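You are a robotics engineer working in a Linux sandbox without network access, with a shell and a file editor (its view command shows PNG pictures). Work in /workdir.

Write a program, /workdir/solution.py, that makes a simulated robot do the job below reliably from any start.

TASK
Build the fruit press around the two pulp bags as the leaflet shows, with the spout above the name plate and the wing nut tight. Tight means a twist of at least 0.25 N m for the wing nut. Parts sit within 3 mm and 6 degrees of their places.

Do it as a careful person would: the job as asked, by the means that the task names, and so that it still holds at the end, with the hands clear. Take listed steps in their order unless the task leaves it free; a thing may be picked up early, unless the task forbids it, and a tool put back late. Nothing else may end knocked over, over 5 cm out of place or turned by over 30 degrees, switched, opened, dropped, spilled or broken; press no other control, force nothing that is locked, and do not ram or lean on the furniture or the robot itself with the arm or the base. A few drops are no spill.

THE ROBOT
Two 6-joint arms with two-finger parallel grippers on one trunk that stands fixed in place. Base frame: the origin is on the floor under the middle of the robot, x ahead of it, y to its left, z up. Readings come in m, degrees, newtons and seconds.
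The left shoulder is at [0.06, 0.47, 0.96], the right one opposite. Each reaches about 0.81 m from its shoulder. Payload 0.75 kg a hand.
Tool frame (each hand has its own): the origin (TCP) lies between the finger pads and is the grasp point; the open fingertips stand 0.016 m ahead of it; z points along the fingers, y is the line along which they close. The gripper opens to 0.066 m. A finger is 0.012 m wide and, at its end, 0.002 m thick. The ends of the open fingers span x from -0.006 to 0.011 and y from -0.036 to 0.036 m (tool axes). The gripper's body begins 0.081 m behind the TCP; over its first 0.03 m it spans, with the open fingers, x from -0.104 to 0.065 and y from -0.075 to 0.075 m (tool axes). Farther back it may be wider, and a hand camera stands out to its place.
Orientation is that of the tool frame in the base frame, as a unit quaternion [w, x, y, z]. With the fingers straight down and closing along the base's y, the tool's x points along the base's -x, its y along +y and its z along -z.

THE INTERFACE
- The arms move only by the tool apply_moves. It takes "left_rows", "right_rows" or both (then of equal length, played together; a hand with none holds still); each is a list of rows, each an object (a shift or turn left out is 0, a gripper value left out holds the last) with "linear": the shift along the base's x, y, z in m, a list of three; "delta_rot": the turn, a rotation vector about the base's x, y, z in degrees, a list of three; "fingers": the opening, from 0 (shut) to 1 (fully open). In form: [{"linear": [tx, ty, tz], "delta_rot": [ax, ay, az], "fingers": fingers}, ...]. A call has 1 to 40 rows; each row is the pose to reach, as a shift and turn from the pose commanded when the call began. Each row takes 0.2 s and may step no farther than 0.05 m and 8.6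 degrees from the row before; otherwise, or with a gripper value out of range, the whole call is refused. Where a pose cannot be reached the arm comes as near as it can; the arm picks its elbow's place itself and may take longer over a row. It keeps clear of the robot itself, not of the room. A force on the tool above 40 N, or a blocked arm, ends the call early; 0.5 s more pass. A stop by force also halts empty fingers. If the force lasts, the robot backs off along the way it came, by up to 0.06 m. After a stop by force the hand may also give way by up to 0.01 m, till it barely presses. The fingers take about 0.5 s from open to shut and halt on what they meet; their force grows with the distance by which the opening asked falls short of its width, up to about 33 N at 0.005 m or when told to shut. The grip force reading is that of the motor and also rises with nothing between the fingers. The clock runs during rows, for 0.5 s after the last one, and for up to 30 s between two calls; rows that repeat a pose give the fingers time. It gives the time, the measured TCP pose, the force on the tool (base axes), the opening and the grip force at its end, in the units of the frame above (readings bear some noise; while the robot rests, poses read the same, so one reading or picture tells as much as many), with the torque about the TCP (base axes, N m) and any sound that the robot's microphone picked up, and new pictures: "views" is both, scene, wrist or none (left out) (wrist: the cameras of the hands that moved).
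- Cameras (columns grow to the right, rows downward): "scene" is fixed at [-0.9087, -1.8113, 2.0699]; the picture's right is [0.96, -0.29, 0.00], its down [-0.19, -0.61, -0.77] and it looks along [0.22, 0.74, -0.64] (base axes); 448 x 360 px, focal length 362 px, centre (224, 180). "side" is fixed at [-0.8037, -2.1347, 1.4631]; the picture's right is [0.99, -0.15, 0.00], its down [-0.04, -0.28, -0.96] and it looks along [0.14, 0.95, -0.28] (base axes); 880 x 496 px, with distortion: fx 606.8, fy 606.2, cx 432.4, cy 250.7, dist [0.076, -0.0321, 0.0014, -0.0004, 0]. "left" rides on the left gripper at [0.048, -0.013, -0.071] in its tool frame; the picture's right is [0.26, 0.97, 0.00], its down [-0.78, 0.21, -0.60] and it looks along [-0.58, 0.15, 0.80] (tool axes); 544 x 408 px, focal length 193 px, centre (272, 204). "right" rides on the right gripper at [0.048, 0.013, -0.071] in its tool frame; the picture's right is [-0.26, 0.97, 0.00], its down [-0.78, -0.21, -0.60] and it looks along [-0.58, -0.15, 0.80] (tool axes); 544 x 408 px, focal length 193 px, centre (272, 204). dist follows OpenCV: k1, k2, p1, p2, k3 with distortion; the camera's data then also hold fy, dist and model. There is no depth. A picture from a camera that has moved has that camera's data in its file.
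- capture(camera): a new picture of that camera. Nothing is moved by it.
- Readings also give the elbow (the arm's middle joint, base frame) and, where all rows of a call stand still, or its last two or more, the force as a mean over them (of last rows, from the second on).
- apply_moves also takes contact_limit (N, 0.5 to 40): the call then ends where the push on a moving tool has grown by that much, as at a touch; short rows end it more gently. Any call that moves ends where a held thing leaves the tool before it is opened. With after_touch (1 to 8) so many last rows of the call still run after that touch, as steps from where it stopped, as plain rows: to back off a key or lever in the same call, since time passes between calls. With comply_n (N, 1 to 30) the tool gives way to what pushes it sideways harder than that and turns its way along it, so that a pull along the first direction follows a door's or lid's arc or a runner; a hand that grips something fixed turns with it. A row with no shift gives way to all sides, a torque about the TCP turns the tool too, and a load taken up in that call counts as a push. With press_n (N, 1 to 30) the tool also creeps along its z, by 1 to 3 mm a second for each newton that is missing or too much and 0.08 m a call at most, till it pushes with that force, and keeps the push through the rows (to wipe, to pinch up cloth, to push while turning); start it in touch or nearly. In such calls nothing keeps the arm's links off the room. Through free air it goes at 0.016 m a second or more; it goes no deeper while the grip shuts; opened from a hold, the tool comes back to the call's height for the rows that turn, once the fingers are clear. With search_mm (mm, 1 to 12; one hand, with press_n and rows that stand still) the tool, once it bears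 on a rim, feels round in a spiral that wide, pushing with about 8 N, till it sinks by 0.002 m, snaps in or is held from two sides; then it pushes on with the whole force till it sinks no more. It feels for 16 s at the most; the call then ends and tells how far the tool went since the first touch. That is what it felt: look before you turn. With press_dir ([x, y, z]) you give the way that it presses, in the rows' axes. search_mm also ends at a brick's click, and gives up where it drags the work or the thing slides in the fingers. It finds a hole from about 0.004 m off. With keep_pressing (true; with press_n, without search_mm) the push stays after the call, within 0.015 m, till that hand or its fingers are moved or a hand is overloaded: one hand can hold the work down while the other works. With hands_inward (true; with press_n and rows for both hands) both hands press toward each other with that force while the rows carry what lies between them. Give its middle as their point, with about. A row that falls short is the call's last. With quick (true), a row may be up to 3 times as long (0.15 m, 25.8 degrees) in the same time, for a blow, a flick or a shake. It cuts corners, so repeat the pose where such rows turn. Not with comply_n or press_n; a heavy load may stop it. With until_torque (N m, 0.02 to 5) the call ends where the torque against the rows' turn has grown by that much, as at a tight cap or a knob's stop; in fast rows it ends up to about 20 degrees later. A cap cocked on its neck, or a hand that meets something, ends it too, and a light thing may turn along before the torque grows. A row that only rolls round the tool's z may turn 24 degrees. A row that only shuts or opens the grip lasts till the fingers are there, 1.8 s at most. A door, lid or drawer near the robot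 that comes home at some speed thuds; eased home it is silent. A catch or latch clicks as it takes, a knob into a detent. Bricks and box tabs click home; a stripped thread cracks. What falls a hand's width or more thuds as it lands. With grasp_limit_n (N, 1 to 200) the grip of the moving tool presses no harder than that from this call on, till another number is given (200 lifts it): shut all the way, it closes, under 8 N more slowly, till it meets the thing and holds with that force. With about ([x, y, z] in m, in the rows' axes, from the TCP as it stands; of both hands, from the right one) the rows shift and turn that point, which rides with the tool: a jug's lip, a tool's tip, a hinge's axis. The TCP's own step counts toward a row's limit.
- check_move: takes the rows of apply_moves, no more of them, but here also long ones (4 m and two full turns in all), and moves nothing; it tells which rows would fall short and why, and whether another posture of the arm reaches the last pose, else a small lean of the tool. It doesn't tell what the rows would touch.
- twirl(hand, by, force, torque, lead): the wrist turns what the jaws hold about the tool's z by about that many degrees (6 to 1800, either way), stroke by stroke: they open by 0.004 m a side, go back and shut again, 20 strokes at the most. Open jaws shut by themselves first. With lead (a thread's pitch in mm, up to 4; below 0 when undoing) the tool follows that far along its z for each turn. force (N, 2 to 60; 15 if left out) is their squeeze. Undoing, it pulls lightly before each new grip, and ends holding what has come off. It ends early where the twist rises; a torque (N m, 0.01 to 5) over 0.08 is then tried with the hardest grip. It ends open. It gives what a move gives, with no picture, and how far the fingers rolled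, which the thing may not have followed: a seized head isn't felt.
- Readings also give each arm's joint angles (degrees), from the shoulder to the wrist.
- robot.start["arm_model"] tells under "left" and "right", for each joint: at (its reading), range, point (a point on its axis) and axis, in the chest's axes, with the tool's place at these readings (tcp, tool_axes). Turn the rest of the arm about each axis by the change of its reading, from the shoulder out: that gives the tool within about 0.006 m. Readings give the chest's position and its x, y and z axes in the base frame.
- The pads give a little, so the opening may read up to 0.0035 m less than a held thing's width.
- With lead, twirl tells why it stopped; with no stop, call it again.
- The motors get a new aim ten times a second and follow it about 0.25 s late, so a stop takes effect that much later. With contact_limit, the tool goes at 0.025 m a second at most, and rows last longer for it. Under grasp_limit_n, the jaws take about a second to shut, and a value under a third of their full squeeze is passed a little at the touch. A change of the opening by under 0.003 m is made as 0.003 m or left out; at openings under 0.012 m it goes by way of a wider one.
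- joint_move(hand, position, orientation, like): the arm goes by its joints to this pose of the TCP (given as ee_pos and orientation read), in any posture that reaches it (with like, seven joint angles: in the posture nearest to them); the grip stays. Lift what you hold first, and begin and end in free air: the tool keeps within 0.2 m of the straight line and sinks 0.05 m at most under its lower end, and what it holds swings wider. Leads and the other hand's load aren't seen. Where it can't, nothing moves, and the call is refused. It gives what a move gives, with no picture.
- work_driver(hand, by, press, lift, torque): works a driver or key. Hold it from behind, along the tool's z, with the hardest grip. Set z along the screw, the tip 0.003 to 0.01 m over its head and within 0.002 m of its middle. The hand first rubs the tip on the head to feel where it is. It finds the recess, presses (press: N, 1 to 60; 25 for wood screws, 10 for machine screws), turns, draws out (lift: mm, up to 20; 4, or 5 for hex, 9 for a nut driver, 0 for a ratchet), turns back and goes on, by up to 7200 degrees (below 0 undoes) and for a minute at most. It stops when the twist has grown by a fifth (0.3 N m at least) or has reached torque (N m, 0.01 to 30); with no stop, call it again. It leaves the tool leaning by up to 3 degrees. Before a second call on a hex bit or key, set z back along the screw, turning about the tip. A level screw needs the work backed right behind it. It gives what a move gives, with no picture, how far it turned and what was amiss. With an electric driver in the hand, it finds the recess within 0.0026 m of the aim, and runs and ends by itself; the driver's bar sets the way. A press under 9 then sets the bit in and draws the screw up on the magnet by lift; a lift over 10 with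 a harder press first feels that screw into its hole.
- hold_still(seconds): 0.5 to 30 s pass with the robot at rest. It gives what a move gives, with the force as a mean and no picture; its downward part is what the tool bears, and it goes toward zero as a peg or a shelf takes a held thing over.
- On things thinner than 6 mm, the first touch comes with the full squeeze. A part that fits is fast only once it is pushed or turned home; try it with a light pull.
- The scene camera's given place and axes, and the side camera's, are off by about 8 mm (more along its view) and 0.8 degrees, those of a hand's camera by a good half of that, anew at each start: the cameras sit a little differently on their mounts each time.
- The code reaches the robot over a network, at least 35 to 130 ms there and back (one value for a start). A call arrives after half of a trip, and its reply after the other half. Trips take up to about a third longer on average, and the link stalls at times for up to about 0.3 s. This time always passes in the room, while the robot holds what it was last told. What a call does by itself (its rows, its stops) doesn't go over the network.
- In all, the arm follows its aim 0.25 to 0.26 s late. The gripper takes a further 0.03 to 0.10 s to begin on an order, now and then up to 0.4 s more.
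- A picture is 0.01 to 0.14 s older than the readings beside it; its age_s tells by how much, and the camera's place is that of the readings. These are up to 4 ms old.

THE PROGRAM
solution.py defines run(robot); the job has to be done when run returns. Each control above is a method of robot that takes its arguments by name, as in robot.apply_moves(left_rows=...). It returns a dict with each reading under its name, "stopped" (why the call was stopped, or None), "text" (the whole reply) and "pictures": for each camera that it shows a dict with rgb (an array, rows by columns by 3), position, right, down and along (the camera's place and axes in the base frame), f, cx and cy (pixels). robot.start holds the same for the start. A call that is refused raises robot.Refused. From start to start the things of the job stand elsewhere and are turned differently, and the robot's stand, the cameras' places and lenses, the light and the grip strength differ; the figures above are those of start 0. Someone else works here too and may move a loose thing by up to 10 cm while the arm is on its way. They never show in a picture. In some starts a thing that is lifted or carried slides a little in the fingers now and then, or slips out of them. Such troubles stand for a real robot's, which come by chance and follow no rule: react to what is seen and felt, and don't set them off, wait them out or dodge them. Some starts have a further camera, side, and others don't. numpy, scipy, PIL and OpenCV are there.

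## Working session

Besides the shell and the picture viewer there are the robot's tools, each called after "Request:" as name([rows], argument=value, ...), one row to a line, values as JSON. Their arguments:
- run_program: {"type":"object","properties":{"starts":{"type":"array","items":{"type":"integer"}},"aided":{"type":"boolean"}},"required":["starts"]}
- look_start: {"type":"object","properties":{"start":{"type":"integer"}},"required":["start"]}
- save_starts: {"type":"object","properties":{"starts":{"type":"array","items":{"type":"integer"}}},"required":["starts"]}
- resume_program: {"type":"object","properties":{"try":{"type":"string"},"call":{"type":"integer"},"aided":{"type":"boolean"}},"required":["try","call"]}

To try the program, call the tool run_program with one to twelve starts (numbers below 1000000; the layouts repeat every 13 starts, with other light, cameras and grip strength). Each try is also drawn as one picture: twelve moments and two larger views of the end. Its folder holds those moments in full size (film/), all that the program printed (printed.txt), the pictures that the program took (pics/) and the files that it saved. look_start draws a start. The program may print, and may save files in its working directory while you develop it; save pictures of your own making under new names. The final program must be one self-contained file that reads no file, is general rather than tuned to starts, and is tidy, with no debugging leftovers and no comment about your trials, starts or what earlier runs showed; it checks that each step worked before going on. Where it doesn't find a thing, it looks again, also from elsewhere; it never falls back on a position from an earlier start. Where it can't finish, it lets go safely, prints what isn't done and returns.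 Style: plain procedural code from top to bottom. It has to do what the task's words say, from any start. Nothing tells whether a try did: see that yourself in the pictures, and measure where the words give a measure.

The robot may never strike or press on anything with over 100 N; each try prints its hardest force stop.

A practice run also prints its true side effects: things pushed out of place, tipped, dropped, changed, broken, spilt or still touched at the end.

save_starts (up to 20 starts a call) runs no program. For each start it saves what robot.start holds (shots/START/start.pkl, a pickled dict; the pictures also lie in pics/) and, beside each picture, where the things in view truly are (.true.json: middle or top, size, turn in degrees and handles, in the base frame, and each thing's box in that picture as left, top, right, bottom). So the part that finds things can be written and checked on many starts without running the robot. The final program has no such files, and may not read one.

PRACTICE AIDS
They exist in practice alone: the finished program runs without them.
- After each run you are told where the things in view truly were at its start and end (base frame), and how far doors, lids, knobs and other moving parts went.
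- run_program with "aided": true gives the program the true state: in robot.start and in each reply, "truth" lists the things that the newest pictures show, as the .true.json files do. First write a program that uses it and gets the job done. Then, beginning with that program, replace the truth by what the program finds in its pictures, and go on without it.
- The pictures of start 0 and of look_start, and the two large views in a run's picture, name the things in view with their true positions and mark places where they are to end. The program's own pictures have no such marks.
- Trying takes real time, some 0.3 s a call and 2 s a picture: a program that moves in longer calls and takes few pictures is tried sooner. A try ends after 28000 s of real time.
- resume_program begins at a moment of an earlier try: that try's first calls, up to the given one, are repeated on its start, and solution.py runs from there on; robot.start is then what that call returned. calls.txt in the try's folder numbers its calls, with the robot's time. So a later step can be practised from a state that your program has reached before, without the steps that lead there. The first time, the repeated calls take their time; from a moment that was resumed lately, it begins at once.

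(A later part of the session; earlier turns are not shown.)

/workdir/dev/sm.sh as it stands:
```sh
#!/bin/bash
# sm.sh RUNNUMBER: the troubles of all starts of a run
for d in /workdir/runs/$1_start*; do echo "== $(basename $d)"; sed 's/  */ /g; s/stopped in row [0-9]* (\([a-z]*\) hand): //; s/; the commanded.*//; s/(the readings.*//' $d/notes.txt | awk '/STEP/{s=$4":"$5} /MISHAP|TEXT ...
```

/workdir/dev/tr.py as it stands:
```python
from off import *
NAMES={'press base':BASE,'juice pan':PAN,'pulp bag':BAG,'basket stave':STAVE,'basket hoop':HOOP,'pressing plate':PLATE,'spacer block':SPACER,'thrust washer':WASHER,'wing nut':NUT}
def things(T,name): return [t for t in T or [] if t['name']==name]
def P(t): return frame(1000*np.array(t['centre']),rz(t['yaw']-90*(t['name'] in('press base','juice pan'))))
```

```bash
cd /workdir; cat src/g_plan.py src/h_find.py
```

```text
# ---------------------------------------------------------------- room to move

HAND_BODY = shape("gripper", solids=GRIPPER)
HAND_FINGER = shape("finger", solids=FINGER)
STAND_FRONT, STAND_TOP = 175.0, 835.0       # the robot's own stand


def built():
    return [(part, STATE["press"] @ place) for part, place in STATE["built"]]


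def bodies(but=None):
    """All things known, or all but the loose one at a pose."""
    return built() + [(part, pose) for part, pose in STATE["loose"] if pose is not but]


def obstacles(things):
    return np.vstack([apply(pose, part["cloud"]) for part, pose in things])


def distance(solids, points):
    return min((points @ planes[:, :3].T + planes[:, 3]).max(1).min(initial=40) for planes in solids)


def clearance(pose, opening, points, load=None):
    """How far the gripper and its load are from the table, the stand and the points. Fingers may come 8 mm nearer."""
    local = apply(inv(pose), points)
    local = local[(np.abs(local + [0, 0, 60]) < [170, 130, 210]).all(1)]
    beside = np.c_[local[:, 0], np.abs(local[:, 1]) - opening / 2, local[:, 2]]
    corners = apply(pose, HAND_BODY["corners"])
    gaps = [distance(HAND_BODY["solids"], local), distance(HAND_FINGER["solids"], beside) + 8,
            corners[:, 2].min() - TABLE - 8, (corners[:, ::2] - [STAND_FRONT, STAND_TOP]).max(1).min()]
    if load:
        part, held = load
        low, high, local = part["corners"].min(0), part["corners"].max(0), apply(inv(held), local)
        gaps.append(np.maximum(low - local, local - high).max(1).min(initial=40))
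    return min(gaps)


def lowest_point(pose, load):
    points = [TIP] if not load else np.vstack([TIP, apply(load[1], load[0]["corners"])])
    return apply(pose, points)[:, 2].min()


def travel(hand, goal, opening=None):
    """Goes up, across and down to a pose, on the lowest way that is clear."""
    if size(gap(goal, aim(hand)) * [1, 1, 0, 1, 1, 1]) < 20:
        move(hand, goal, pace=10, opening=opening)
        return
    arm, points, ways = STATE[hand], obstacles(bodies()), []
    for height in TABLE + np.arange(105, 260, 25):
        vias = [within_reach(hand, raised(pose, max(0, height - lowest_point(pose, arm["load"])))) for pose in (aim(hand), goal)]
        room = min(clearance(true_pose(hand, q), OPEN, points, arm["load"]) for q in route(hand, *vias, 20))
        ways.append((room, vias))
        if room > 18:
            break
    vias = max(ways, key=lambda way: way[0])[1]
    if size(gap(vias[0], aim(hand))) > 2:
        move(hand, vias[0], pace=20)
    move(hand, vias[1], goal, pace=20 if arm["load"] else 30, opening=opening)


def easiest(hand, poses, grip, opening, points, lift):
    """Of several poses of a part, the one where a grip has most room, also when lifted. Gives the room and the index."""
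    rooms = []
    for pose in poses:
        tool = pose @ grip
        joints = min(leeway(hand, tool), leeway(hand, raised(tool, lift)))
        free = clearance(tool, opening, points) - 5 if joints > -5 else 0
        strain = np.abs(motor_angles(hand, tool)) @ [0, 0, 0, 0.01, 0, 0.003]
        rooms.append(min(joints, free, 8) + 0.03 * min(joints, free, 25) - strain)
    return max(rooms), int(np.argmax(rooms))


# ---------------------------------------------------------------- finding things

def grip_at(point, toward, lean):
    """The tool's pose on a part with the fingertips at a point. A lean below 0 has the camera on top."""
    axes = leaning(toward + 180 * (lean < 0), lean)
    return frame(point - axes @ TIP, axes)


def tipped(part, vector, height=None):
    """A part turned about its middle, which may also be set at another height."""
    centre = middle(part, frame())
    return frame([0, 0, height or centre[2]], turn(vector)) @ frame(-centre)


# For each part: the least merit of a true sighting, the ways it rests on the table, the poses in which it is alike,
# its width in the jaws, the slack of the open jaws, how far it must go straight up, and its grips, the best first.
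# Makeshifts are grips, with their widths, that only serve to set a part up for a proper one.
ON_END, ROUND = tipped(BAG, [0, 90, 0]), turned(frame())
BASE.update(opening=33,
            grips=[grip_at(rz(toward) @ [13, 0, 37.5], toward, lean) for lean in (53, -50) for toward in (270, 180)],
            spindle_grips=[grip_at(rz(toward) @ [20, 0, 58], toward, 56) for toward in (255, 240, 215, 190, 170)])
PAN.update(merit=0.38, rests=[frame()], alike=[frame()], width=5, slack=7, lift=180,
           grips=[grip_at([0, 27 * side, 20], -90 * side, lean) for lean in (-38, -45, 38, 45) for side in (-1, 1)])
BAG.update(merit=0.28, rests=[frame([0, 0, 2]), tipped(BAG, [90, 0, 0], 17)], width=29, slack=9, lift=40,
           leanings=[tipped(BAG, [angle, 0, 0], height) for angle, height in ((65, 25), (75, 68), (15, 75))],
           alike=[frame()] + [tipped(BAG, 180 * axis) for axis in np.eye(3)],
           grips=[grip_at([-13, 0, 30], 0, lean) for lean in (-43, -52, 25, 40, 47, 55)],
           makeshifts=[(grip_at([-13, 0, 30], skew, lean), 30) for lean in (-43, 47) for skew in (-16, 16)]
           + [(grip_at([0, 3, 24], 90, lean), 56) for lean in (50, -45, 58)]
           + [(ON_END @ grip_at([0, 3, 24], 90, lean), 54) for lean in (-45, 50, -65, 90)])
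STAVE.update(merit=0.4, width=30, slack=7, lift=30,
             rests=[frame(), tipped(STAVE, [90, 0, 0], 5), frame([0, 0, 6]), tipped(STAVE, [0, 90, 0], 15)],
             leanings=[tipped(STAVE, [angle, 0, 0], height) for angle, height in ((90, 35), (68, 22), (40, 45), (75, 65), (20, 75))],
             alike=[frame()] + [tipped(STAVE, 180 * axis) for axis in np.eye(3)],
             grips=[grip_at([0, -1.5, 73], 90, lean) for lean in (20, 12, 28, 36)],
             makeshifts=[(grip_at([0, 1.5, 60], 90, lean), 30) for lean in (-55, 57, -45, -68, 68)]
             + [(grip_at([3, 0, 60], 0, lean), 10) for lean in (-50, 53, -65)])
HOOP.update(merit=0.4, rests=[frame()], alike=ROUND, width=15, slack=7, lift=110,
            grips=[grip_at([52.9, 0, 9], toward, lean) for lean in (20, 30, 40) for toward in (-90, 90)])
PLATE.update(merit=0.42, rests=[frame()], alike=ROUND, width=34, slack=9, lift=110,
             grips=[grip_at([0, 0, 18], 0, lean) for lean in (0, 12, 24, 36)])
SPACER.update(merit=0.45, rests=[frame()], alike=ROUND, width=48, slack=8, lift=80,
              grips=[grip_at([0, 0, 6], 0, lean) for lean in (0, 12, 24, 36)])
WASHER.update(merit=0.42, rests=[frame()], alike=ROUND, width=38, slack=8, lift=45,
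              grips=[grip_at([0, 0, 1.5 + lean / 15], 0, lean) for lean in (0, 12, 24, 36)])
NUT.update(merit=0.3, rests=[frame()], alike=turned(frame(), 2), width=24, slack=8, lift=35,
           grips=[grip_at([-TIP[0], 0, 5], 0, lean) for lean in (0, 20, 45)])
FULL_RACK.update(merit=0.5)
KIT = [PAN, BAG, BAG, *[STAVE] * 8, HOOP, PLATE, SPACER, SPACER, WASHER, NUT]


def known(part):
    return [pose for other, pose in STATE["loose"] if other is part]


def forget(*poses):
    STATE["loose"] = [thing for thing in STATE["loose"] if all(thing[1] is not pose for pose in poses)]


def clashes(part, pose):
    """Whether a part at a pose would lie within a thing that is known."""
    centre = middle(part, pose)
    core = np.vstack([centre, *[centre + 0.5 * (apply(pose, points) - centre) for points, _ in part["spots"]]])
    return any(size(centre - middle(other, place)) < 10 or distance(other["solids"], apply(inv(place), core)) < -1
               for other, place in bodies())


def close_view(hand, place):
    """Looks at a place from near by."""
    stances = [leaning(0, lean) for lean in (0, -25, 15, 30, 45)]
    stances = [frame(-axes @ (mount(hand)[:3, 3] + [-17, 0, 170]), axes) for axes in stances]
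    sides, points = turned(frame(place), 12), obstacles(bodies())
    options = [(*easiest(hand, sides, stance, OPEN, points, 0), stance) for stance in stances]
    _, index, stance = max(options, key=lambda option: min(option[0], 6))
    travel(hand, within_reach(hand, sides[index] @ stance), OPEN)
    return look(hand)


def sight_loose(view, part, pose):
    """Measures a loose part anew near a pose. Gives its pose, or None if it is not there."""
    forget(pose)
    guesses = turned(pose, 8) if part is PAN else [pose, pose @ ON_END] if part is BAG and abs(pose[2, 1]) > 0.7 else [pose]
    spin = 1 if part["turns"] else 0.01
    sureness, pose = max((track(view, part, guess, bodies(), frame(middle(part, guess)), [3, 3, 1, 0.3, 0.3, 3 * spin],
                                [4, 4, 5, 10, 10, 8 * spin]) for guess in guesses), key=lambda sighting: sighting[0])
    if sureness < 1:
        return None
    STATE["loose"].append((part, pose))
    return pose


def sight_rack(view):
    """Takes note of the rack and the staves in it. A first fit may be off by one slot."""
    for found in detect(view, FULL_RACK, frame([0, 0, TABLE]), 2, built())[:1]:
        poses = [found["pose"] @ frame([shift, 0, 0]) for shift in (-52, 0, 52)]
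        found = best_of(fit(view, FULL_RACK, pose, spread(pose, [2, 2, 0.7, 0.3, 0.3, 1]), built(), 500) for pose in poses)
        if found["merit"] > FULL_RACK["merit"] and in_sight(view, FULL_RACK, found["pose"]) > 0.9:
            STATE["loose"] += [(RACK, found["pose"])] + [(STAVE, found["pose"] @ slot) for slot in RACK_SLOTS]


def finds(view, part, fallen):
    """How surely and where a view shows further parts of a kind, the surest first."""
    for other, pose in bodies():     # convex things that are known get a tint that nothing has
        if len(other["solids"]) == 1 and other is not RACK:
            cv2.fillConvexPoly(view["tints"], outline(view, apply(pose, other["corners"])), (-1, -1, 0))
    ways = [(rest, 0.4) for rest in part["rests"]] + [(rest, 6) for rest in part.get("leanings", ())]
    sightings = []
    for rest, level in ways if fallen else ways[:1]:
        for found in detect(view, part, raised(rest, TABLE), 4, built(), level):
            if abs(middle(part, found["pose"])[2] - middle(part, rest)[2] - TABLE) < 22:
                sightings.append(((1 - 0.03 * level) * found["merit"] / part["merit"], found["pose"]))
    return sorted(sightings, key=lambda sighting: -sighting[0])


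def search(hand, *wanted, thorough=False):
    """Looks over the table till the wanted parts are known. A thorough search begins where something went wrong,
    also looks for fallen parts and for staves without their rack, and looks closely at each find."""
    def missing(part):
        return len(known(part)) < sum(other is part for other in wanted)

    for place in STATE[hand]["troubles"] * thorough + LOOKOUTS[hand]:
        if not any(map(missing, wanted)):
            return
        view = view_from_above(hand, np.array(place))
        if missing(STAVE) and not thorough:
            sight_rack(view)
        for part in {part["name"]: part for part in wanted if missing(part) and (thorough or part is not STAVE)}.values():
            for sureness, pose in finds(view, part, thorough):
                if not missing(part) or sureness < 0.8 or clashes(part, pose) or apart(pose, frame(SHOULDER[hand])) > 780:
                    continue
                if sureness > 1.4 and not thorough:
                    STATE["loose"].append((part, pose))
                else:
                    sight_loose(close_view(hand, middle(part, pose)), part, pose)


def whole_press():
    """What is built so far as one part, with the edges of its firm pieces."""
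    edges = [placed(part["edges"], place) for part, place in STATE["built"] if part is BASE or part is PAN or part is HOOP]
    return dict(BASE, edges=np.vstack(edges), solids=[planes @ inv(place) for part, place in STATE["built"] for planes in part["solids"]],
                spots=[(apply(place, points), tint) for part, place in STATE["built"][:2] for points, tint in part["spots"]])


def sight_press(view, doubt=1.5):
    """Measures the place of the press anew."""
    load, press = STATE[view["hand"]]["load"], STATE["press"]
    found = fit(view, dict(whole_press(), spots=()), press, spread(press, [doubt, doubt, 0.7, 0.2, 0.2, 0.7 * doubt]),
                [(load[0], view["tool"] @ load[1])] if load else [])
    if found["sharpness"] < 0.4:
        raise Mishap("the press is not where it was")
    STATE["press"] = frame(found["pose"][:3, 3], rz(yaw(found["pose"])))


def find_press(hand):
    """Looks for the press again from above."""
    for place in [STATE["press"][:2, 3], *LOOKOUTS[hand]]:
        view, press = view_from_above(hand, np.array(place)), whole_press()
        found = fit(view, press, STATE["press"], spread(STATE["press"], [5, 5, 2, 0.5, 0.5, 7]))
        if found["sharpness"] < 0.6:
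            found = best_of([found] + detect(view, dict(press, turns=4), frame([0, 0, TABLE]), 2))
        if found["sharpness"] > 0.43 and found["merit"] > 0.33:
            before = yaw(STATE["press"])
            STATE["press"] = frame([*found["pose"][:2, 3], TABLE], rz(before + wrap(yaw(found["pose"]) - before, 90)))
            return
    raise RuntimeError("the press is not to be found")


def find_base():
    """Calibrates both arms, which also measures the base, and tells by the views on which side its name plate is."""
    def yellowness(pose):
        points, total = apply(pose, NAME_PLATE), 0
        for view in map(orient, views):
            at = cells(view, project(view, points))
            total += tint_map(view, YELLOW)[at][~view["blind"][at] & ~hidden(points, view["camera"][:3, 3], [(BASE, pose)])].sum()
        return total

    views = calibrate("left") + calibrate("right")
    if "base" not in STATE["marks"]:
        raise Mishap("the base is not to be seen")
    STATE.update(press=max(turned(mark_pose(STATE["marks"]["base"]), 4), key=yellowness), built=[(BASE, frame())])
```

```bash
cd /workdir; cat src/i_hand.py src/j_build.py src/z_run.py
```

```text
# ---------------------------------------------------------------- handling

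def choose_grip(hand, part, poses, goals):
    """The one of the loose parts at poses, turned to face the hand, and the grip, with its width and the jaws' opening,
    that suit there and, if they can, at a goal."""
    options, points, width = [], obstacles(built()), part["width"]
    grips = [(grip, width, max(-3, easiest(hand, goals, grip, width + 4, points, part["lift"])[0])) for grip in part["grips"]]
    grips += [(grip, width, -3) for grip, width in part.get("makeshifts", ())]
    for pose in poses:
        sides, points = [pose @ other for other in part["alike"]], obstacles(bodies(pose))
        for rank, (grip, width, at_goal) in enumerate(grips):
            for opening, drawback in ((min(OPEN, width + 2 * part["slack"]), 0.4 * rank), (width + 7, 6 + 0.4 * rank)):
                room, index = easiest(hand, sides, grip, opening, points, 40)
                ease = min(room, at_goal) + min(room, 3) - drawback - 0.004 * size(pose[:3, 3] - SHOULDER[hand])
                if room > -4:
                    options.append((ease, pose, sides[index], grip, width, opening))
    if not options:
        forget(*poses)
        raise Mishap(f"there is no room to grip the {part['name']}")
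    _, pose, side, *how = max(options, key=lambda option: option[0])
    pose[:] = side
    return pose, *how


def sight_load(view, needed=True):
    """Measures how the load sits in the fingers, where it may have slid."""
    arm = STATE[view["hand"]]
    part, held = arm["load"]
    sureness, pose = track(view, part, view["tool"] @ held, built(), view["tool"] @ frame(TIP),
                           [1.2, 0.5, 1, 0.7, 1.2, 0.7], [6, 0.5, 6, 1, 12, 1])
    if sureness > 0.5:
        arm["load"] = part, inv(view["tool"]) @ pose
    elif needed:
        raise Mishap(f"the {part['name']} is not seen in the fingers")


def close_on(hand, part, width):
    STATE[hand]["width"] = width
    if abs(fingers(hand, 0) + 1.5 - width) > 3.5:
        raise Mishap(f"the fingers missed the {part['name']}")


def pick_up(hand, part, poses, goals):
    """Takes one of the loose parts at poses, if it can in a grip that will do at one of the goals."""
    expected, grip, width, opening = choose_grip(hand, part, poses, goals)
    hover = apply(expected, part["corners"])[:, 2].max() + 18 - apply(expected @ grip, TIP)[2]
    travel(hand, raised(expected @ grip, hover), opening)
    pose = sight_loose(look(hand), part, expected)
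    if pose is None or size(gap(pose @ grip, expected @ grip)) > 20:
        forget(*[other for other in known(part) if other is not pose and apart(other, expected) < 200])
        raise Mishap(f"the {part['name']} is not where it was")
    forget(pose)
    settle(hand, raised(pose @ grip, hover - 10), 1.5)
    sink(hand, pose @ grip)
    close_on(hand, part, width)
    held = inv(tool_pose(hand)) @ pose
    STATE[hand].update(load=(part, frame([held[0, 3], inv(grip)[1, 3], held[2, 3]], inv(grip)[:3, :3])),
                       proper=any(grip is other for other in part["grips"]))
    move(hand, raised(aim(hand), 40), pace=6)
    sight_load(look(hand), STATE[hand]["proper"])


def let_go(hand, slack):
    """Opens the jaws by slack on each side and draws them off. Gives the pose at which the load was left."""
    part, held = STATE[hand]["load"]
    pose, STATE[hand]["load"] = tool_pose(hand) @ held, None
    fingers(hand, STATE[hand]["width"] + 2 * slack)
    move(hand, *[within_reach(hand, raised(aim(hand) @ frame([0, 0, -back]), up)) for back, up in ((8, 0), (15, 22))], pace=5)
    return pose


def free_spots(hand):
    """Places on the table near a hand, the one with most room around it first."""
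    points = obstacles(bodies())[:, :2]
    spots = [(x, y) for x in (270, 310, 350, 400, 450) for y in (range(-320, -600, -30) if hand == "right" else range(100, 340, 30))]
    return [frame([*spot, TABLE]) for spot in sorted(spots, key=lambda spot: -min(120, np.linalg.norm(points - spot, axis=1).min()))]


def free_seat(hand):
    """A pose on a free place of the table in which the load can be left: upright if the grip allows it,
    else lying in line with the arm."""
    part, held = STATE[hand]["load"]
    points, options = obstacles(bodies()), []
    for rest in part["rests"][:2]:
        for spot in free_spots(hand)[:15]:
            seats = [pose @ rest @ flip for pose in turned(spot, 18) for flip in part["alike"][:2]]
            seats = [seat for seat in seats if abs(seat[:3, 2] @ rz(heading(hand, spot[:3, 3]))[:, 1]) < 0.6]
            room, index = easiest(hand, seats, inv(held), OPEN, points, 40)
            if room > 3:
                return seats[index]
            options.append((room, seats[index]))
    return max(options, key=lambda option: option[0])[1]


def put_down(hand):
    """Leaves the load on a free place of the table."""
    arm, seat = STATE[hand], free_seat(hand)
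    travel(hand, raised(seat @ inv(arm["load"][1]), 20))
    sight_load(look(hand), False)
    part, held = arm["load"]
    sink(hand, seat @ inv(held))
    STATE["brought"] = False
    STATE["loose"].append((part, let_go(hand, part["slack"])))


# ---------------------------------------------------------------- drawing the base near

WORKPLACE = frame([330, -118, TABLE], rz(168))      # here the right hand reaches all round the press from above


def margins(way, things):
    """How far the edge of the base stays from things at each pose of its way."""
    points = obstacles(things)
    return np.array([np.abs(apply(inv(base), points)[:, :2]).max(1).min() - 80 for base in way])


def base_way():
    """Poses of the base some 22 mm apart: straight toward the robot till it is past the rack and the pan, then to the workplace.
    The arm cannot push it across its reach, and can turn it only while it slides."""
    def cost(way):
        along, across, _ = np.abs([gap(b, a)[:3] @ rz(heading("right", a[:3, 3])) for a, b in zip(way, way[1:])]).T
        return (across - along).clip(0).sum() + sum((32 - margins(way, [thing])).clip(0).sum() for thing in large)

    start, large = STATE["press"], [thing for thing in STATE["loose"] if thing[0] is RACK or thing[0] is PAN]
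    twist, ways = gap(WORKPLACE, start)[5], []
    for ahead in np.linspace(0, gap(WORKPLACE, start)[0], 7) if apart(start, WORKPLACE) > 3 * abs(twist) else [45]:
        corners = np.array([start[:3, 3], start[:3, 3] + [ahead, 0, 0], WORKPLACE[:3, 3]])
        ends = np.r_[0, np.cumsum(np.linalg.norm(np.diff(corners, axis=0), axis=1))]
        ways.append([frame([np.interp(s, ends, c) for c in corners.T], rz(yaw(start) + twist * min(1, 1.4 * s / ends[2])))
                     for s in np.linspace(0, ends[2], int(ends[2] / 22) + 2)])
    return min(ways, key=cost)


def drawn_back(pose):
    return raised(pose @ frame([0, 0, -25]), 15)


def base_grip(hand, way):
    """The hand's poses along the next stage of a way. The square key turns the base, but holds only where a jaw pushes it;
    where there is no room for that, the spindle is gripped."""
    points = [obstacles(STATE["loose"] + [(BASE, base)]) for base in way]
    for grips, count, squareness in ((BASE["grips"], 7, 0.6), (BASE["spindle_grips"], 3, 0)):
        for grip in grips:
            poses = []
            for base, near in zip(way[:count], points):
                step = gap(base, way[len(poses) - 1])[:3] * bool(poses)
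                room, before = [easiest(hand, [base], tool, BASE["opening"], near, 10)[0] for tool in (grip, drawn_back(grip))]
                if room < 0.5 or before < 2 or abs(step @ (base @ grip)[:3, 1]) < squareness * size(step):
                    break
                poses.append(base @ grip)
            if len(poses) >= min(3, len(way)):
                note("GRIP", "sk"[count > 3] + str(int(bearing(grip[:3, 2]) % 360 + .5)), len(poses))
                return poses
    raise Mishap("the base cannot be gripped")


def haul(hand, pose):
    """Moves the tool toward a pose against the friction of the base. The soft waist needs a lead,
    and fingers that push outward need a lift or they dig in."""
    outward = rz(heading(hand, pose[:3, 3]))
    along = (gap(pose, tool_pose(hand))[:3] @ outward)[0]
    q = motor_angles(hand, shifted(pose, outward @ [np.clip(along, -33, 25) - along, 0, np.clip(0.6 * along, 0, 11)]))
    most, waist = min(6, np.degrees(55 / size(pose[:2, 3] - SHOULDER[hand][:2]))), STATE[hand]["angles"][0]
    q[0] = waist + np.clip(4 * (q[0] - waist), -most, most)
    move(hand, true_pose(hand, q), pace=10, free=False)


def draw_base(hand):
    """Slides the base, which is too heavy to lift, a stage toward the workplace."""
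    poses = base_grip(hand, base_way())
    grip = inv(STATE["press"]) @ poses[0]
    travel(hand, drawn_back(poses[0]), BASE["opening"])
    sight_press(look(hand), 3)
    settle(hand, drawn_back(STATE["press"] @ grip), 2)
    sink(hand, STATE["press"] @ grip)
    if fingers(hand, 0) < 4:
        raise Mishap("the fingers missed the base")
    for pose in poses[1:] + [shifted(poses[-1], 0.5 * gap(poses[-1], poses[-2])[:3])]:
        haul(hand, pose)
    move(hand, tool_pose(hand), pace=10, free=False)
    base = tool_pose(hand) @ inv(grip)
    STATE["press"] = frame([*base[:2, 3], TABLE], rz(yaw(base)))
    fingers(hand, BASE["opening"])
    move(hand, drawn_back(aim(hand)), pace=8)
    find_press(hand)


def bring_base_near():
    if STATE["right"]["load"]:
        put_down("right")
    for hand, wanted in (("left", (PAN, BAG, BAG, HOOP)), ("right", (SPACER, SPACER, WASHER, NUT, PLATE, STAVE))):
        use(hand)
        search(hand, *wanted)
    for _ in range(10):
        if apart(STATE["press"], WORKPLACE) < 22 and abs(gap(STATE["press"], WORKPLACE)[5]) < 7:
            return
        for part, pose in list(STATE["loose"]):
            if any(part is small for small in (PLATE, SPACER, WASHER, NUT)) and margins(base_way(), [(part, pose)]).min() < 30:
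                pick_up("right", part, [pose], turned(free_spots("right")[0]))
                put_down("right")
        draw_base("right")
        note("BASE", gap(STATE["press"], WORKPLACE))




# ---------------------------------------------------------------- building

SLOTS = [frame([0, 0, DECK], rz(45 * k)) @ frame([SLOT_RADIUS, 0, SLOT_FLOOR], rz(90)) for k in (5, 6, 4, 7, 3, 0, 2, 1)]
ASIDE = 1.2 * np.array([(x, y, 0) for x, y in ((0, 0), (0, 1), (0, -1), (1, 0), (-1, 0), (1, 1), (-1, -1), (1, -1), (-1, 1))])
PITCH = 1.75
TIGHT = 0.45        # N m beyond what the freely running nut takes
TRIES = 6


def seat_pose(hand, place, height=0):
    """The tool's pose with its load that high over a place on the press."""
    return raised(STATE["press"] @ place @ inv(STATE[hand]["load"][1]), height)


def fetch(hand, part, places, height):
    """Brings a part over the one of its places that suits the arm best, and gives that place.
    A part that is held in a way that does not suit is put down and taken anew."""
    use(hand)
    arm, goals = STATE[hand], [STATE["press"] @ place for place in places]
    if not arm["load"]:
        search(hand, *[other for other in KIT[len(STATE["built"]) - 1:] if other is part], thorough=True)
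        if not known(part):
            raise Mishap(f"the {part['name']} is not to be found")
        if part is PAN:     # it will hide the base, so the empty hand looks from where it is to go
            travel(hand, raised(goals[0] @ choose_grip(hand, part, known(part), goals)[1], 25), OPEN)
            sight_press(look(hand), 3)
        in_the_way = [pose for pose in known(part) if size((middle(part, pose) - STATE["press"][:3, 3])[:2]) < 95]
        pick_up(hand, part, in_the_way or known(part), goals)
    for _ in range(4):
        room, index = easiest(hand, goals, inv(arm["load"][1]), part["width"] + 4, obstacles(built()), part["lift"])
        note("room", room)
        if room > -4 and arm["proper"]:
            travel(hand, seat_pose(hand, places[index], height + 6))
            return places[index]
        put_down(hand)
        pick_up(hand, part, known(part)[-1:], goals)
    raise Mishap(f"no grip on the {part['name']} suits")


def line_up(hand, place, height):
    """Holds the load that high over its place, by sight of it and of the press."""
    part = STATE[hand]["load"][0]
    within = 0.5 if part is STAVE else 0.8
    for _ in range(4):
        settle(hand, seat_pose(hand, place, height), within)
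        view = look(hand)
        sight_load(view)
        if part is not PAN:
            sight_press(view)
        miss = gap(raised(STATE["press"] @ place, height), view["tool"] @ STATE[hand]["load"][1])
        note("miss", miss)
        if size(miss[:2]) < 1.4 * within and size(miss[2:]) < 2.5:
            break


def lower(hand, place, height):
    """Lowers the load to a height over its place. False if it catches, which a stave may show only by sliding."""
    part = STATE[hand]["load"][0]
    sink(hand, seat_pose(hand, place, height))
    if part is STAVE:
        sight_load(look(hand))
    miss = gap(tool_pose(hand) @ STATE[hand]["load"][1], raised(STATE["press"] @ place, height))
    note("down", height, miss)
    return miss[2] < (2.6 if part is STAVE and height else 4.5) and size(miss) < 8


def work_down(hand, place, height, *depths):
    """Lines the load up at a height and lowers it. Where it catches, lifts it and tries a little aside."""
    for aside in ASIDE:
        line_up(hand, place @ frame(aside), height)
        if all(lower(hand, place @ frame(aside), depth) for depth in depths):
            return
    raise Mishap(f"the {STATE[hand]['load'][0]['name']} does not go down")


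def check_seat(hand, part, place):
    """Makes sure that a part is seen at its place. If it is seen askew near by, it counts as loose.
    Nothing but the floor holds a bag in its place."""
    goal, spin = STATE["press"] @ place, 1 if part["turns"] else 0.01
    play, shift, angle = ([3, 3, 0.3, 0.2, 0.2, 8], 2.3, 4.5) if part is BAG else ([1.4, 1.4, 1.4, 1.5, 1.5, 1.8 * spin], 3.5, 6)
    for again in (False, True):
        view = close_view(hand, middle(part, goal) + [0, 0, 30]) if again else look(hand)
        sureness, pose = track(view, part, goal, built(), None, play, [5, 5, 5, 9, 9, 10 * spin])
        miss = gap(pose, goal)
        note("SITS", part["name"], sureness, miss)
        clear_view = again or part is not BAG or tilt(view["camera"]) > 115
        if clear_view and sureness > 0.75 and size(miss[:2]) < shift and abs(miss[2]) < 5 and size(miss[3:]) < angle:
            return
    sight_loose(view, part, pose)
    raise Mishap(f"the {part['name']} does not sit at its place")


def build_in(hand, part, place, *stages):
    """Builds a part in. Each stage is a height at which it is lined up and the heights to which it is then lowered.
    A part that was lost over its place may have dropped into it."""
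    if STATE[hand]["load"] or not STATE["brought"]:
        place = fetch(hand, part, [place] if part is STAVE else [place @ other for other in part["alike"]], stages[0][0])
        STATE["brought"] = True
        for stage in stages:
            work_down(hand, place, *stage)
        let_go(hand, 3.5)
    STATE["brought"] = False
    check_seat(hand, part, place)
    STATE["built"].append((part, place))


def thread_on(part, level):
    """Slides a part down the spindle to a level on the press."""
    over = SPINDLE_TOP - level + 5
    build_in("right", part, frame([0, 0, level]), (over, over - 13, 0))


def sight_nut(hand):
    """Measures the level and the turn of the nut on the spindle."""
    view = look(hand)
    sight_press(view)
    *below, (_, guess) = built()
    found = fit(view, NUT, guess, spread(guess, [1, 1, 1.5, 1.5, 1.5, 30]), below)
    place = inv(STATE["press"]) @ found["pose"]
    note("NUT", found["merit"], place[:3, 3], tilt(place), yaw(place))
    if found["merit"] < NUT["merit"] or tilt(place) > 6:
        raise Mishap("the wing nut is not seen upright on the spindle")
    STATE["built"][-1] = NUT, frame([0, 0, place[2, 3]], rz(yaw(place)))


def grip_nut(hand):
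    """Rolls the open jaws back round the wings and grips the hub between them."""
    def grip():
        sides = [pose @ NUT["grips"][0] for pose in turned(built()[-1][1], 2)]
        return min(sides, key=lambda pose: abs(motor_angles(hand, pose)[5] + 75))

    fingers(hand, OPEN)
    if apart(aim(hand), grip()) > 4:
        travel(hand, raised(grip(), 35))
        sight_nut(hand)
    move(hand, grip(), pace=6)
    sight_nut(hand)
    settle(hand, grip())
    close_on(hand, NUT, NUT["width"])


def turn_nut(hand, angle, **options):
    """Turns the gripped nut down its thread. False if the torque asked for ended that."""
    axis, start, before = STATE["press"], aim(hand), STATE[hand]["angles"][5]
    screws = [axis @ frame([0, 0, -1.5 * PITCH * a / 360], rz(-a)) @ inv(axis) for a in np.linspace(0, angle, int(angle / 7) + 3)[1:]]
    free = send(hand, [motor_angles(hand, screw @ start) for screw in screws], **options)
    STATE["built"][-1] = NUT, STATE["built"][-1][1] @ frame(axes=rz(before - STATE[hand]["angles"][5]))
    return free


def tighten_nut(hand):
    """Runs the nut down in half turns. Once it bears, goes on in small steps till it is tight."""
    arm, idle = STATE[hand], []
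    for _ in range(30):
        grip_nut(hand)
        if turn_nut(hand, 160 - arm["aim"][5], until_torque=0.15):
            idle.append(STATE["reply"][hand + "_ft_torque"][2])
            continue
        while arm["aim"][5] < 160:
            turn_nut(hand, 3)
            note("TWIST", STATE["reply"][hand + "_ft_torque"][2], np.median(idle or [0.15]))
            if STATE["reply"][hand + "_ft_torque"][2] > np.median(idle or [0.15]) + TIGHT:
                fingers(hand, OPEN)
                sight_nut(hand)
                if STATE["built"][-1][1][2, 3] > STATE["built"][-2][1][2, 3] + 12:
                    raise RuntimeError("the wing nut is stuck above the washer")
                return
    raise RuntimeError("the wing nut does not get tight")


def let_off(unload):
    """Gets the hand off whatever it touches. With unload, it puts down what it holds."""
    hand = STATE["busy"]
    arm = STATE[hand]
    arm["troubles"] = [aim(hand)[:2, 3]] + [place for place in arm["troubles"][:3] if size(place - aim(hand)[:2, 3]) > 60]
    if arm["load"] and fingers(hand, 0) < max(1, arm["width"] - 12):
        arm["load"] = None
    if not arm["load"]:
        fingers(hand, arm["opening"] + 8)
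    rise(hand, min(aim(hand)[2, 3] + 25, OVERHEAD + 20))
    if arm["load"] and unload:
        put_down(hand)


def persist(step, *arguments):
    """Does a step, trying again after a mishap; every other time a load is put down and taken anew."""
    for attempt in range(TRIES):
        try:
            if attempt:
                let_off(attempt % 2 == 0)
                if STATE["built"] and not STATE[STATE["busy"]]["load"]:
                    find_press(STATE["busy"])
            return step(*arguments)
        except (Mishap, STATE["robot"].Refused) as mishap:
            trouble = str(mishap)
            note("MISHAP", trouble)
    raise RuntimeError(trouble)


STEPS = [("calibration", find_base),
         ("base", bring_base_near),
         ("pan", build_in, "left", PAN, frame([0, 0, DECK]), (SPINDLE_TOP - DECK + 6, SPINDLE_TOP - DECK - 8), (21, 9, 0)),
         *[("pulp bag", build_in, "left", BAG, frame([x, 0, DECK + FLOOR], rz(90)), (13, 0.5)) for x in (-22.5, 22.5)],
         *[("stave", build_in, "right", STAVE, slot, (16, 6, 0)) for slot in SLOTS],
         ("hoop", build_in, "left", HOOP, frame([0, 0, 107.5]), (18, 6)),
         *[(part["name"], thread_on, part, level) for part, level in ((PLATE, 102), (SPACER, 132), (SPACER, 150), (WASHER, 168), (NUT, 188))],
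         ("tightening", tighten_nut, "right")]


# ---------------------------------------------------------------- the job

def begin(robot):
    STATE.update(robot=robot, left={}, right={}, values=np.zeros(30), sightings=[], marks={}, misfit=0.0,
                 loose=[], built=[], press=frame(), busy="right", brought=False, step=0)
    take_readings(robot.start)
    for hand in HANDS:
        angles = STATE[hand]["angles"]
        STATE[hand].update(load=None, troubles=[], aim=angles, command=links(hand, angles - sag(hand, angles))[0])


def leave():
    """Puts down what is held and takes the hand clear."""
    for _ in range(3):
        try:
            let_off(True)
            return park(STATE["busy"])
        except (Mishap, STATE["robot"].Refused) as mishap:
            print(f"Trouble in getting clear: {mishap}.")


def run(robot):
    begin(robot)
    try:
        while STATE["step"] < len(STEPS):
            note("STEP", STATE["step"], STEPS[STATE["step"]][0], STATE["reply"]["time"])
            persist(*STEPS[STATE["step"]][1:])
            STATE["step"] += 1
        print("The press is built and the wing nut is tight.")
    except RuntimeError as trouble:
        print(f"Gave up, as {trouble}. Not done: {', '.join(step[0] for step in STEPS[STATE['step']:])}.")
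    leave()
```

```bash
cd /workdir; cat dev/hooks.py dev/s5.py dev/s10.py; dev/sm.sh 033
```

```text
# ---- development hooks
import pickle as _pk, time as _tm, traceback as _tb, sys as _sys, base64 as _b64
np.set_printoptions(precision=1, suppress=True, linewidth=170)
_VIEWS, _N, _OUT = [], [0], []
def note(*a):
    _OUT.append(f"[{_N[0]} v{len(_VIEWS)-1}] " + " ".join(f"{x:.2f}" if isinstance(x, (float, np.floating)) else str(x) for x in a))
_look0, _take0 = look, take_readings
def take_readings(reply):
    _take0(reply)
    if reply is not STATE["robot"].start: _N[0] += 1
    if reply.get("stopped"): note("STOPPED", reply["stopped"])
    for l in reply["text"].split("\n"):
        if not l.startswith(("time", "left", "right", "chest", "stops so far")) and l.strip() and l != reply.get("stopped") and "picture" not in l[:60] and ".png" not in l: note("TEXT", l[:200])
def look(hand):
    v = _look0(hand)
    p = STATE["reply"]["pictures"][hand]
    v["log"] = dict(hand=hand, pic={k: p[k] for k in ("rgb", "f", "cx", "cy")}, angles=v["angles"], opening=v["opening"], values=STATE["values"].copy(),
                    cast=STATE[hand]["cast"], truth=STATE["reply"].get("truth"), call=_N[0], who=_sys._getframe(1).f_code.co_name, fits=[])
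    _VIEWS.append(v["log"])
    return v
_fit0 = fit
def fit(view, part, guess, doubt, bodies=(), *a, **k):
    f = _fit0(view, part, guess, doubt, bodies, *a, **k)
    fr = _sys._getframe(1)
    while fr.f_code.co_name in ("track", "<genexpr>", "<listcomp>"): fr = fr.f_back
    who = fr.f_code.co_name
    if who not in ("detect", "sight_rack") and not (who == "sight_loose" and part is PAN): note(who, part["name"], f["merit"], f["sharpness"], gap(f["pose"], guess))
    if "log" in view: view["log"]["fits"].append((part["name"], guess, doubt, [(b["name"], p) for b, p in bodies], f, who))
    return f
import io as _io
class _P(_pk.Pickler):
    def persistent_id(self, o): return o["name"] if isinstance(o, dict) and "lumps" in o else None
class _U(_pk.Unpickler):
    def persistent_load(self, n): return next(p for p in globals().values() if isinstance(p, dict) and p.get("name") == n and "lumps" in p)
_STATES, _LOG = {}, {}
def _dump():
    f = _io.BytesIO(); _P(f).dump(({k: v for k, v in STATE.items() if k not in ("robot", "reply", "sightings")}, _N[0])); return f.getvalue()
def checkpoint(name):
    open(f"ck_{name}.pkl", "wb").write(_dump())
    note("CHECKPOINT", name, "time", STATE["reply"]["time"])
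def restore(robot, blob):
    s, _N[0] = _U(_io.BytesIO(_b64.b64decode(blob))).load()
    STATE.update(s, robot=robot)
    for h in HANDS:
        STATE[h].setdefault("troubles", []); STATE[h].setdefault("proper", True)
        if STATE[h]["load"]: STATE[h].setdefault("width", STATE[h]["load"][0]["width"])
    take_readings(robot.start)
class _Proxy:
    def __init__(self, robot): self._r, self.start, self.Refused = robot, robot.start, robot.Refused
    def __getattr__(self, name):
        def call(*a, **k):
            if name == "check_move": return self._r.check_move(*a, **k)
            _STATES[_N[0]] = _dump()
            r = getattr(self._r, name)(*a, **k)
            f, who = _sys._getframe(1), []
            while f and f.f_code.co_name != "main": who.append(f.f_code.co_name); f = f.f_back
            _LOG[_N[0] + 1] = dict({q: v for q, v in r.items() if q not in ("pictures", "text")}, who=who[::-1], hand="left" if "left_rows" in k else "right", rows=len(k.get("left_rows") or k.get("right_rows") or []))
            return r
        return call
_run0, _begin0 = run, begin
def begin(robot):
    restore(robot, BLOB) if "BLOB" in globals() else _begin0(robot)
def run(robot):
    t = _tm.time()
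    try:
        main(_Proxy(robot))
    except Exception:
        note(_tb.format_exc()); print(_tb.format_exc().strip().split("\n")[-1][:150])
    _STATES[_N[0]] = _dump()
    _pk.dump(_VIEWS, open("views.pkl", "wb")); _pk.dump((_STATES, _LOG), open("log.pkl", "wb"))
    import resource
    note("real", _tm.time() - t, "cpu", _tm.process_time(), "MB", resource.getrusage(resource.RUSAGE_SELF).ru_maxrss // 1024)
    open("notes.txt", "w").write("\n".join(_OUT) + "\n")
def main(robot):
    _run0(robot)
_move0, _DONE = move, set()
def move(hand, *goals, **k):
    who, step = _sys._getframe(1).f_code.co_name, STATE["step"]
    seed = int(abs(STATE["values"][30]) * 1000) if len(STATE["values"]) > 30 else 0
    if STATE[hand]["load"] and step not in _DONE:
        rng = np.random.default_rng(seed + step)
        if who == "pick_up" and step in (3 + seed % 2, 5, 7, 10, 12):
            _DONE.add(step)
            _move0(hand, nudge(aim(hand), np.r_[rng.normal(size=2) * 2, rng.uniform(25, 42), rng.normal(size=3) * (4 if step > 4 else 0)]), pace=6)
            if step < 5: _move0(hand, within_reach(hand, aim(hand) @ frame(axes=rz(rng.choice([-35, 35])))), pace=6)
        elif who == "travel" and step == 9 and len(goals) == 2:
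            _DONE.add(step)
            _move0(hand, shifted(aim(hand), rng.uniform(0.3, 0.7) * gap(goals[0], aim(hand))[:3]), pace=20)
        else:
            return _move0(hand, *goals, **k)
        fingers(hand, 38)
        raise Mishap("practice drop")
    return _move0(hand, *goals, **k)
def main(robot):
    del STEPS[13:]
    _run0(robot)
== 033_start27
3:pulp [290 v62] MISHAP practice drop
3:pulp [385 v78] MISHAP the pulp bag does not sit at its place
3:pulp [435 v87] MISHAP the pulp bag does not sit at its place
3:pulp [453 v89] MISHAP the fingers missed the pulp bag
3:pulp [476 v93] MISHAP the fingers missed the pulp bag
3:pulp [499 v101] MISHAP the force on the tool passed its limit at 52 N 
== 033_start29
1:base [71 v25] MISHAP the spacer is not where it was
3:pulp [342 v63] MISHAP practice drop
3:pulp [390 v72] MISHAP the pulp bag does not sit at its place
5:stave [474 v84] MISHAP practice drop
7:stave [561 v101] MISHAP practice drop
8:stave [607 v113] MISHAP the stave is not where it was
9:stave [677 v130] TEXT heard: thud
9:stave [677 v130] MISHAP practice drop
10:stave [721 v142] MISHAP the stave is not where it was
10:stave [736 v147] MISHAP the stave is not where it was
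10:stave [758 v152] MISHAP practice drop
10:stave [772 v156] MISHAP the stave is not where it was
10:stave [793 v161] MISHAP the fingers missed the stave
12:stave [890 v181] MISHAP practice drop
== 033_start31
4:pulp [234 v45] MISHAP practice drop
5:stave [292 v54] MISHAP practice drop
7:stave [374 v70] MISHAP practice drop
9:stave [483 v92] TEXT heard: thud
9:stave [483 v92] MISHAP practice drop
10:stave [545 v105] MISHAP practice drop
12:stave [652 v125] MISHAP practice drop
== 033_start32
3:pulp [193 v38] MISHAP practice drop
5:stave [284 v52] MISHAP practice drop
7:stave [399 v74] MISHAP practice drop
9:stave [496 v93] TEXT heard: thud
9:stave [496 v93] MISHAP practice drop
10:stave [563 v106] MISHAP practice drop
12:stave [682 v128] MISHAP practice drop
== 033_start37
3:pulp [309 v53] MISHAP practice drop
3:pulp [356 v61] MISHAP the pulp bag does not sit at its place
3:pulp [364 v62] MISHAP the force on the tool passed its limit at 42 N 
3:pulp [372 v63] MISHAP the force on the tool passed its limit at 43 N 
3:pulp [380 v64] MISHAP the force on the tool passed its limit at 46 N 
3:pulp [388 v65] MISHAP the force on the tool passed its limit at 43 N 
== 033_start41
4:pulp [288 v53] MISHAP practice drop
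5:stave [347 v62] MISHAP practice drop
7:stave [430 v78] MISHAP practice drop
9:stave [557 v103] TEXT heard: thud, thud
9:stave [557 v103] MISHAP practice drop
10:stave [607 v114] MISHAP practice drop
12:stave [737 v138] MISHAP practice drop
12:stave [826 v155] MISHAP no grip on the stave suits
12:stave [911 v171] MISHAP no grip on the stave suits
12:stave [977 v183] MISHAP no grip on the stave suits
12:stave [1061 v199] MISHAP no grip on the stave suits
12:stave [1123 v211] MISHAP no grip on the stave suits
```

```bash
cd /workdir; cat dev/r2.py dev/sv.py dev/lg.py; sed 's/  */ /g; s/\[ /[/g; s/\. / /g' runs/033_start37/notes.txt | awk '/practice drop/{p=1} p' | cut -c1-130 | head -70
```

```text
"""r2.py run name a b: true track of a thing (nearest to the hand) in the true press frame, against the belief"""
from tr import *
np.set_printoptions(precision=1)
run,name=sys.argv[1:3];S,L=logs(run);last=None
for n in range(int(sys.argv[3]),int(sys.argv[4])+1):
    r=L[n];h=r['hand'];setstate(S[n]);T=things(r.get('truth'),name)
    if not T: continue
    t=min(T,key=lambda t:size(P(t)[:3,3]-tool_pose(h)[:3,3]));B=P(things(r['truth'],'press base')[0]);B[2,3]=TABLE
    X=inv(B)@P(t);s=f"{X[:3,3]} yaw {wrap(yaw(X)-90,180):.0f} tilt {t['tilt']}"
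    ld=STATE[h]['load']
    if ld: Y=inv(STATE['press'])@tool_pose(h)@ld[1];s+=f" | {middle(ld[0],Y)} {wrap(yaw(Y)-90,180):.0f} {tilt(Y):.0f}"
    if s!=last and (r['who'][-2]!='shake' or 'sink' in r['who']): print(n,[w for w in r['who'] if w not in('send','_look0')][-2:][0][:9],s.replace('  ',' ').replace('  ',' '),f"op {STATE[h]['opening']:.0f}")
    last=s
"""sv.py run view... : draws the fits of views (green: result, 'g' flag: guess; 'f' flag: full picture)"""
from off import *
W=views(sys.argv[1]);fl=[a for a in sys.argv[2:] if not a.lstrip('-').isdigit()];ims=[];ids=[int(a) for a in sys.argv[2:] if a not in fl]
cols=1 if len(ids)==1 else 2 if len(ids)<=4 else 3;sz=(1090//cols,820//cols)
for i in ids:
    e=W[i];v=V(e)
    it=[(part_named(n),g if 'g' in fl else f['pose'],[(part_named(b),p) for b,p in B]) for n,g,d,B,f,who in e['fits'] if n!='fingers' and (who!='detect' or f['merit']>.15)]
    U=np.vstack([project(v,apply(X,p['corners'])) for p,X,_ in it]+[np.zeros((0,2))])
    bx=(0,0,544,408) if 'f' in fl or not len(U) else tuple(map(int,np.r_[(U.min(0)-12).clip(0,[500,370]),(U.max(0)+12).clip(30,[544,408])]))
    im=draw(v,[] if 'n' in fl else it,bx,out=(sz[0]*1.5,sz[1]*1.5));k=min(sz[0]/im.size[0],sz[1]/im.size[1]);ims.append(im.resize((int(im.size[0]*k),int(im.size[1]*k))))
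tile(ims,cols,'../pics/a.png')
"""lg.py run a b: the calls of a run"""
from off import *
np.set_printoptions(precision=1)
S,L=logs(sys.argv[1])
f=lambda v:' '.join(f'{x:.1f}' for x in v)
for n in range(int(sys.argv[2]),int(sys.argv[3])+1):
    if n not in L: continue
    r=L[n];h=r['hand'];setstate(S[n])
    print(n,'>'.join(w for w in r['who'][-4:] if w not in('send','_look0')),r['rows'],'|',f(tool_pose(h)[:3,3]),'| err',f(gap(tool_pose(h),aim(h))),'| F',f(r[h+'_force']),'| Tz',r[h+'_ft_torque'][2],'op',round(STATE[h]['opening'],1),*(['| dq',f(STATE[h]['angles']-STATE[h]['aim']),'q',STATE[h]['angles'].astype(int)] if len(sys.argv)>4 else []))
[309 v53] MISHAP practice drop
[316 v54] find_press base 0.68 0.76 [-0.2 -0.2 0.4 0 0 -0.1]
[321 v56] sight_loose pulp bag 0.27 0.35 [-2.1 1.5 0.1 0 -0 2.6]
[321 v56] sight_loose pulp bag 0.37 0.46 [-7.5 4 4.2 -9.4 -10.2 -2.7]
[321 v56] sight_loose pulp bag 0.21 0.26 [-4.2 2.7 -0.3 -0 0 2.2]
[321 v56] sight_loose pulp bag 0.21 0.23 [-6.4 1.4 6 5 -8.1 -4 ]
[324 v57] sight_loose pulp bag 0.25 0.28 [1.1 -5.9 0.6 0 0 -3.5]
[324 v57] sight_loose pulp bag 0.63 0.72 [-2.9 1.1 2.7 12.8 7.9 -0.3]
[335 v58] sight_load pulp bag 0.29 0.35 [1.1 0.2 2.3 -0.2 -0.7 0.6]
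[335 v58] sight_load pulp bag 0.39 0.45 [-1 -0.2 2.9 -1 4.3 2.9]
[335 v58] room 7.27
[346 v59] sight_load pulp bag 0.46 0.54 [0.1 0.6 0.3 -0.2 -0.3 0.1]
[346 v59] sight_load pulp bag 0.49 0.58 [0.4 0.1 0.2 -2 -0.6 0.2]
[346 v59] sight_press base 0.49 0.70 [-0 -0.1 1 -0 0.2 -0.2]
[346 v59] miss [-0.2 0.7 0.1 0.5 0.4 -0.3]
[349 v59] down 0.50 [1.7 -2.9 3.2 -0.5 -0.3 0.1]
[352 v60] check_seat pulp bag 0.51 0.61 [-0.9 -7.1 0.1 0 -0 0.5]
[352 v60] check_seat pulp bag 0.57 0.68 [-0.3 -3.8 1.2 7.6 -1.2 0.3]
[352 v60] SITS pulp bag 1.83 [-0.9 -7.1 0.1 0 -0 0.5]
[356 v61] check_seat pulp bag 0.57 0.63 [-1.1 -7.8 0 0 0 1 ]
[356 v61] check_seat pulp bag 0.59 0.65 [-3.5 -7 -1.2 2.7 3.9 -0.9]
[356 v61] SITS pulp bag 2.05 [-1.1 -7.8 0 0 0 1 ]
[356 v61] sight_loose pulp bag 0.58 0.63 [-0 -0.1 0.1 -0 0 0 ]
[356 v61] sight_loose pulp bag 0.60 0.65 [-0 -0.8 1.7 -2.6 0.2 0.2]
[356 v61] MISHAP the pulp bag does not sit at its place
[362 v62] find_press base 0.57 0.71 [0.1 0.2 -1.1 -0.1 -0 0.3]
[364 v62] STOPPED stopped in row 21 (left hand): the force on the tool passed its limit at 42 N (the readings are from after the s
[364 v62] MISHAP stopped in row 21 (left hand): the force on the tool passed its limit at 42 N (the readings are from after the st
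[370 v63] find_press base 0.56 0.71 [0.1 -0.6 0.2 -0.1 0 -0.2]
[372 v63] STOPPED stopped in row 20 (left hand): the force on the tool passed its limit at 43 N (the readings are from after the s
[372 v63] MISHAP stopped in row 20 (left hand): the force on the tool passed its limit at 43 N (the readings are from after the st
[378 v64] find_press base 0.55 0.71 [-0.2 -0.2 -0.1 -0.1 0.1 0 ]
[380 v64] STOPPED stopped in row 19 (left hand): the force on the tool passed its limit at 46 N (the readings are from after the s
[380 v64] MISHAP stopped in row 19 (left hand): the force on the tool passed its limit at 46 N (the readings are from after the st
[386 v65] find_press base 0.55 0.70 [-0.1 0.1 0 -0.1 0 -0.1]
[388 v65] STOPPED stopped in row 20 (left hand): the force on the tool passed its limit at 43 N (the readings are from after the s
[388 v65] MISHAP stopped in row 20 (left hand): the force on the tool passed its limit at 43 N (the readings are from after the st
[393 v65] real 688.65 cpu 52.94 MB 336
```

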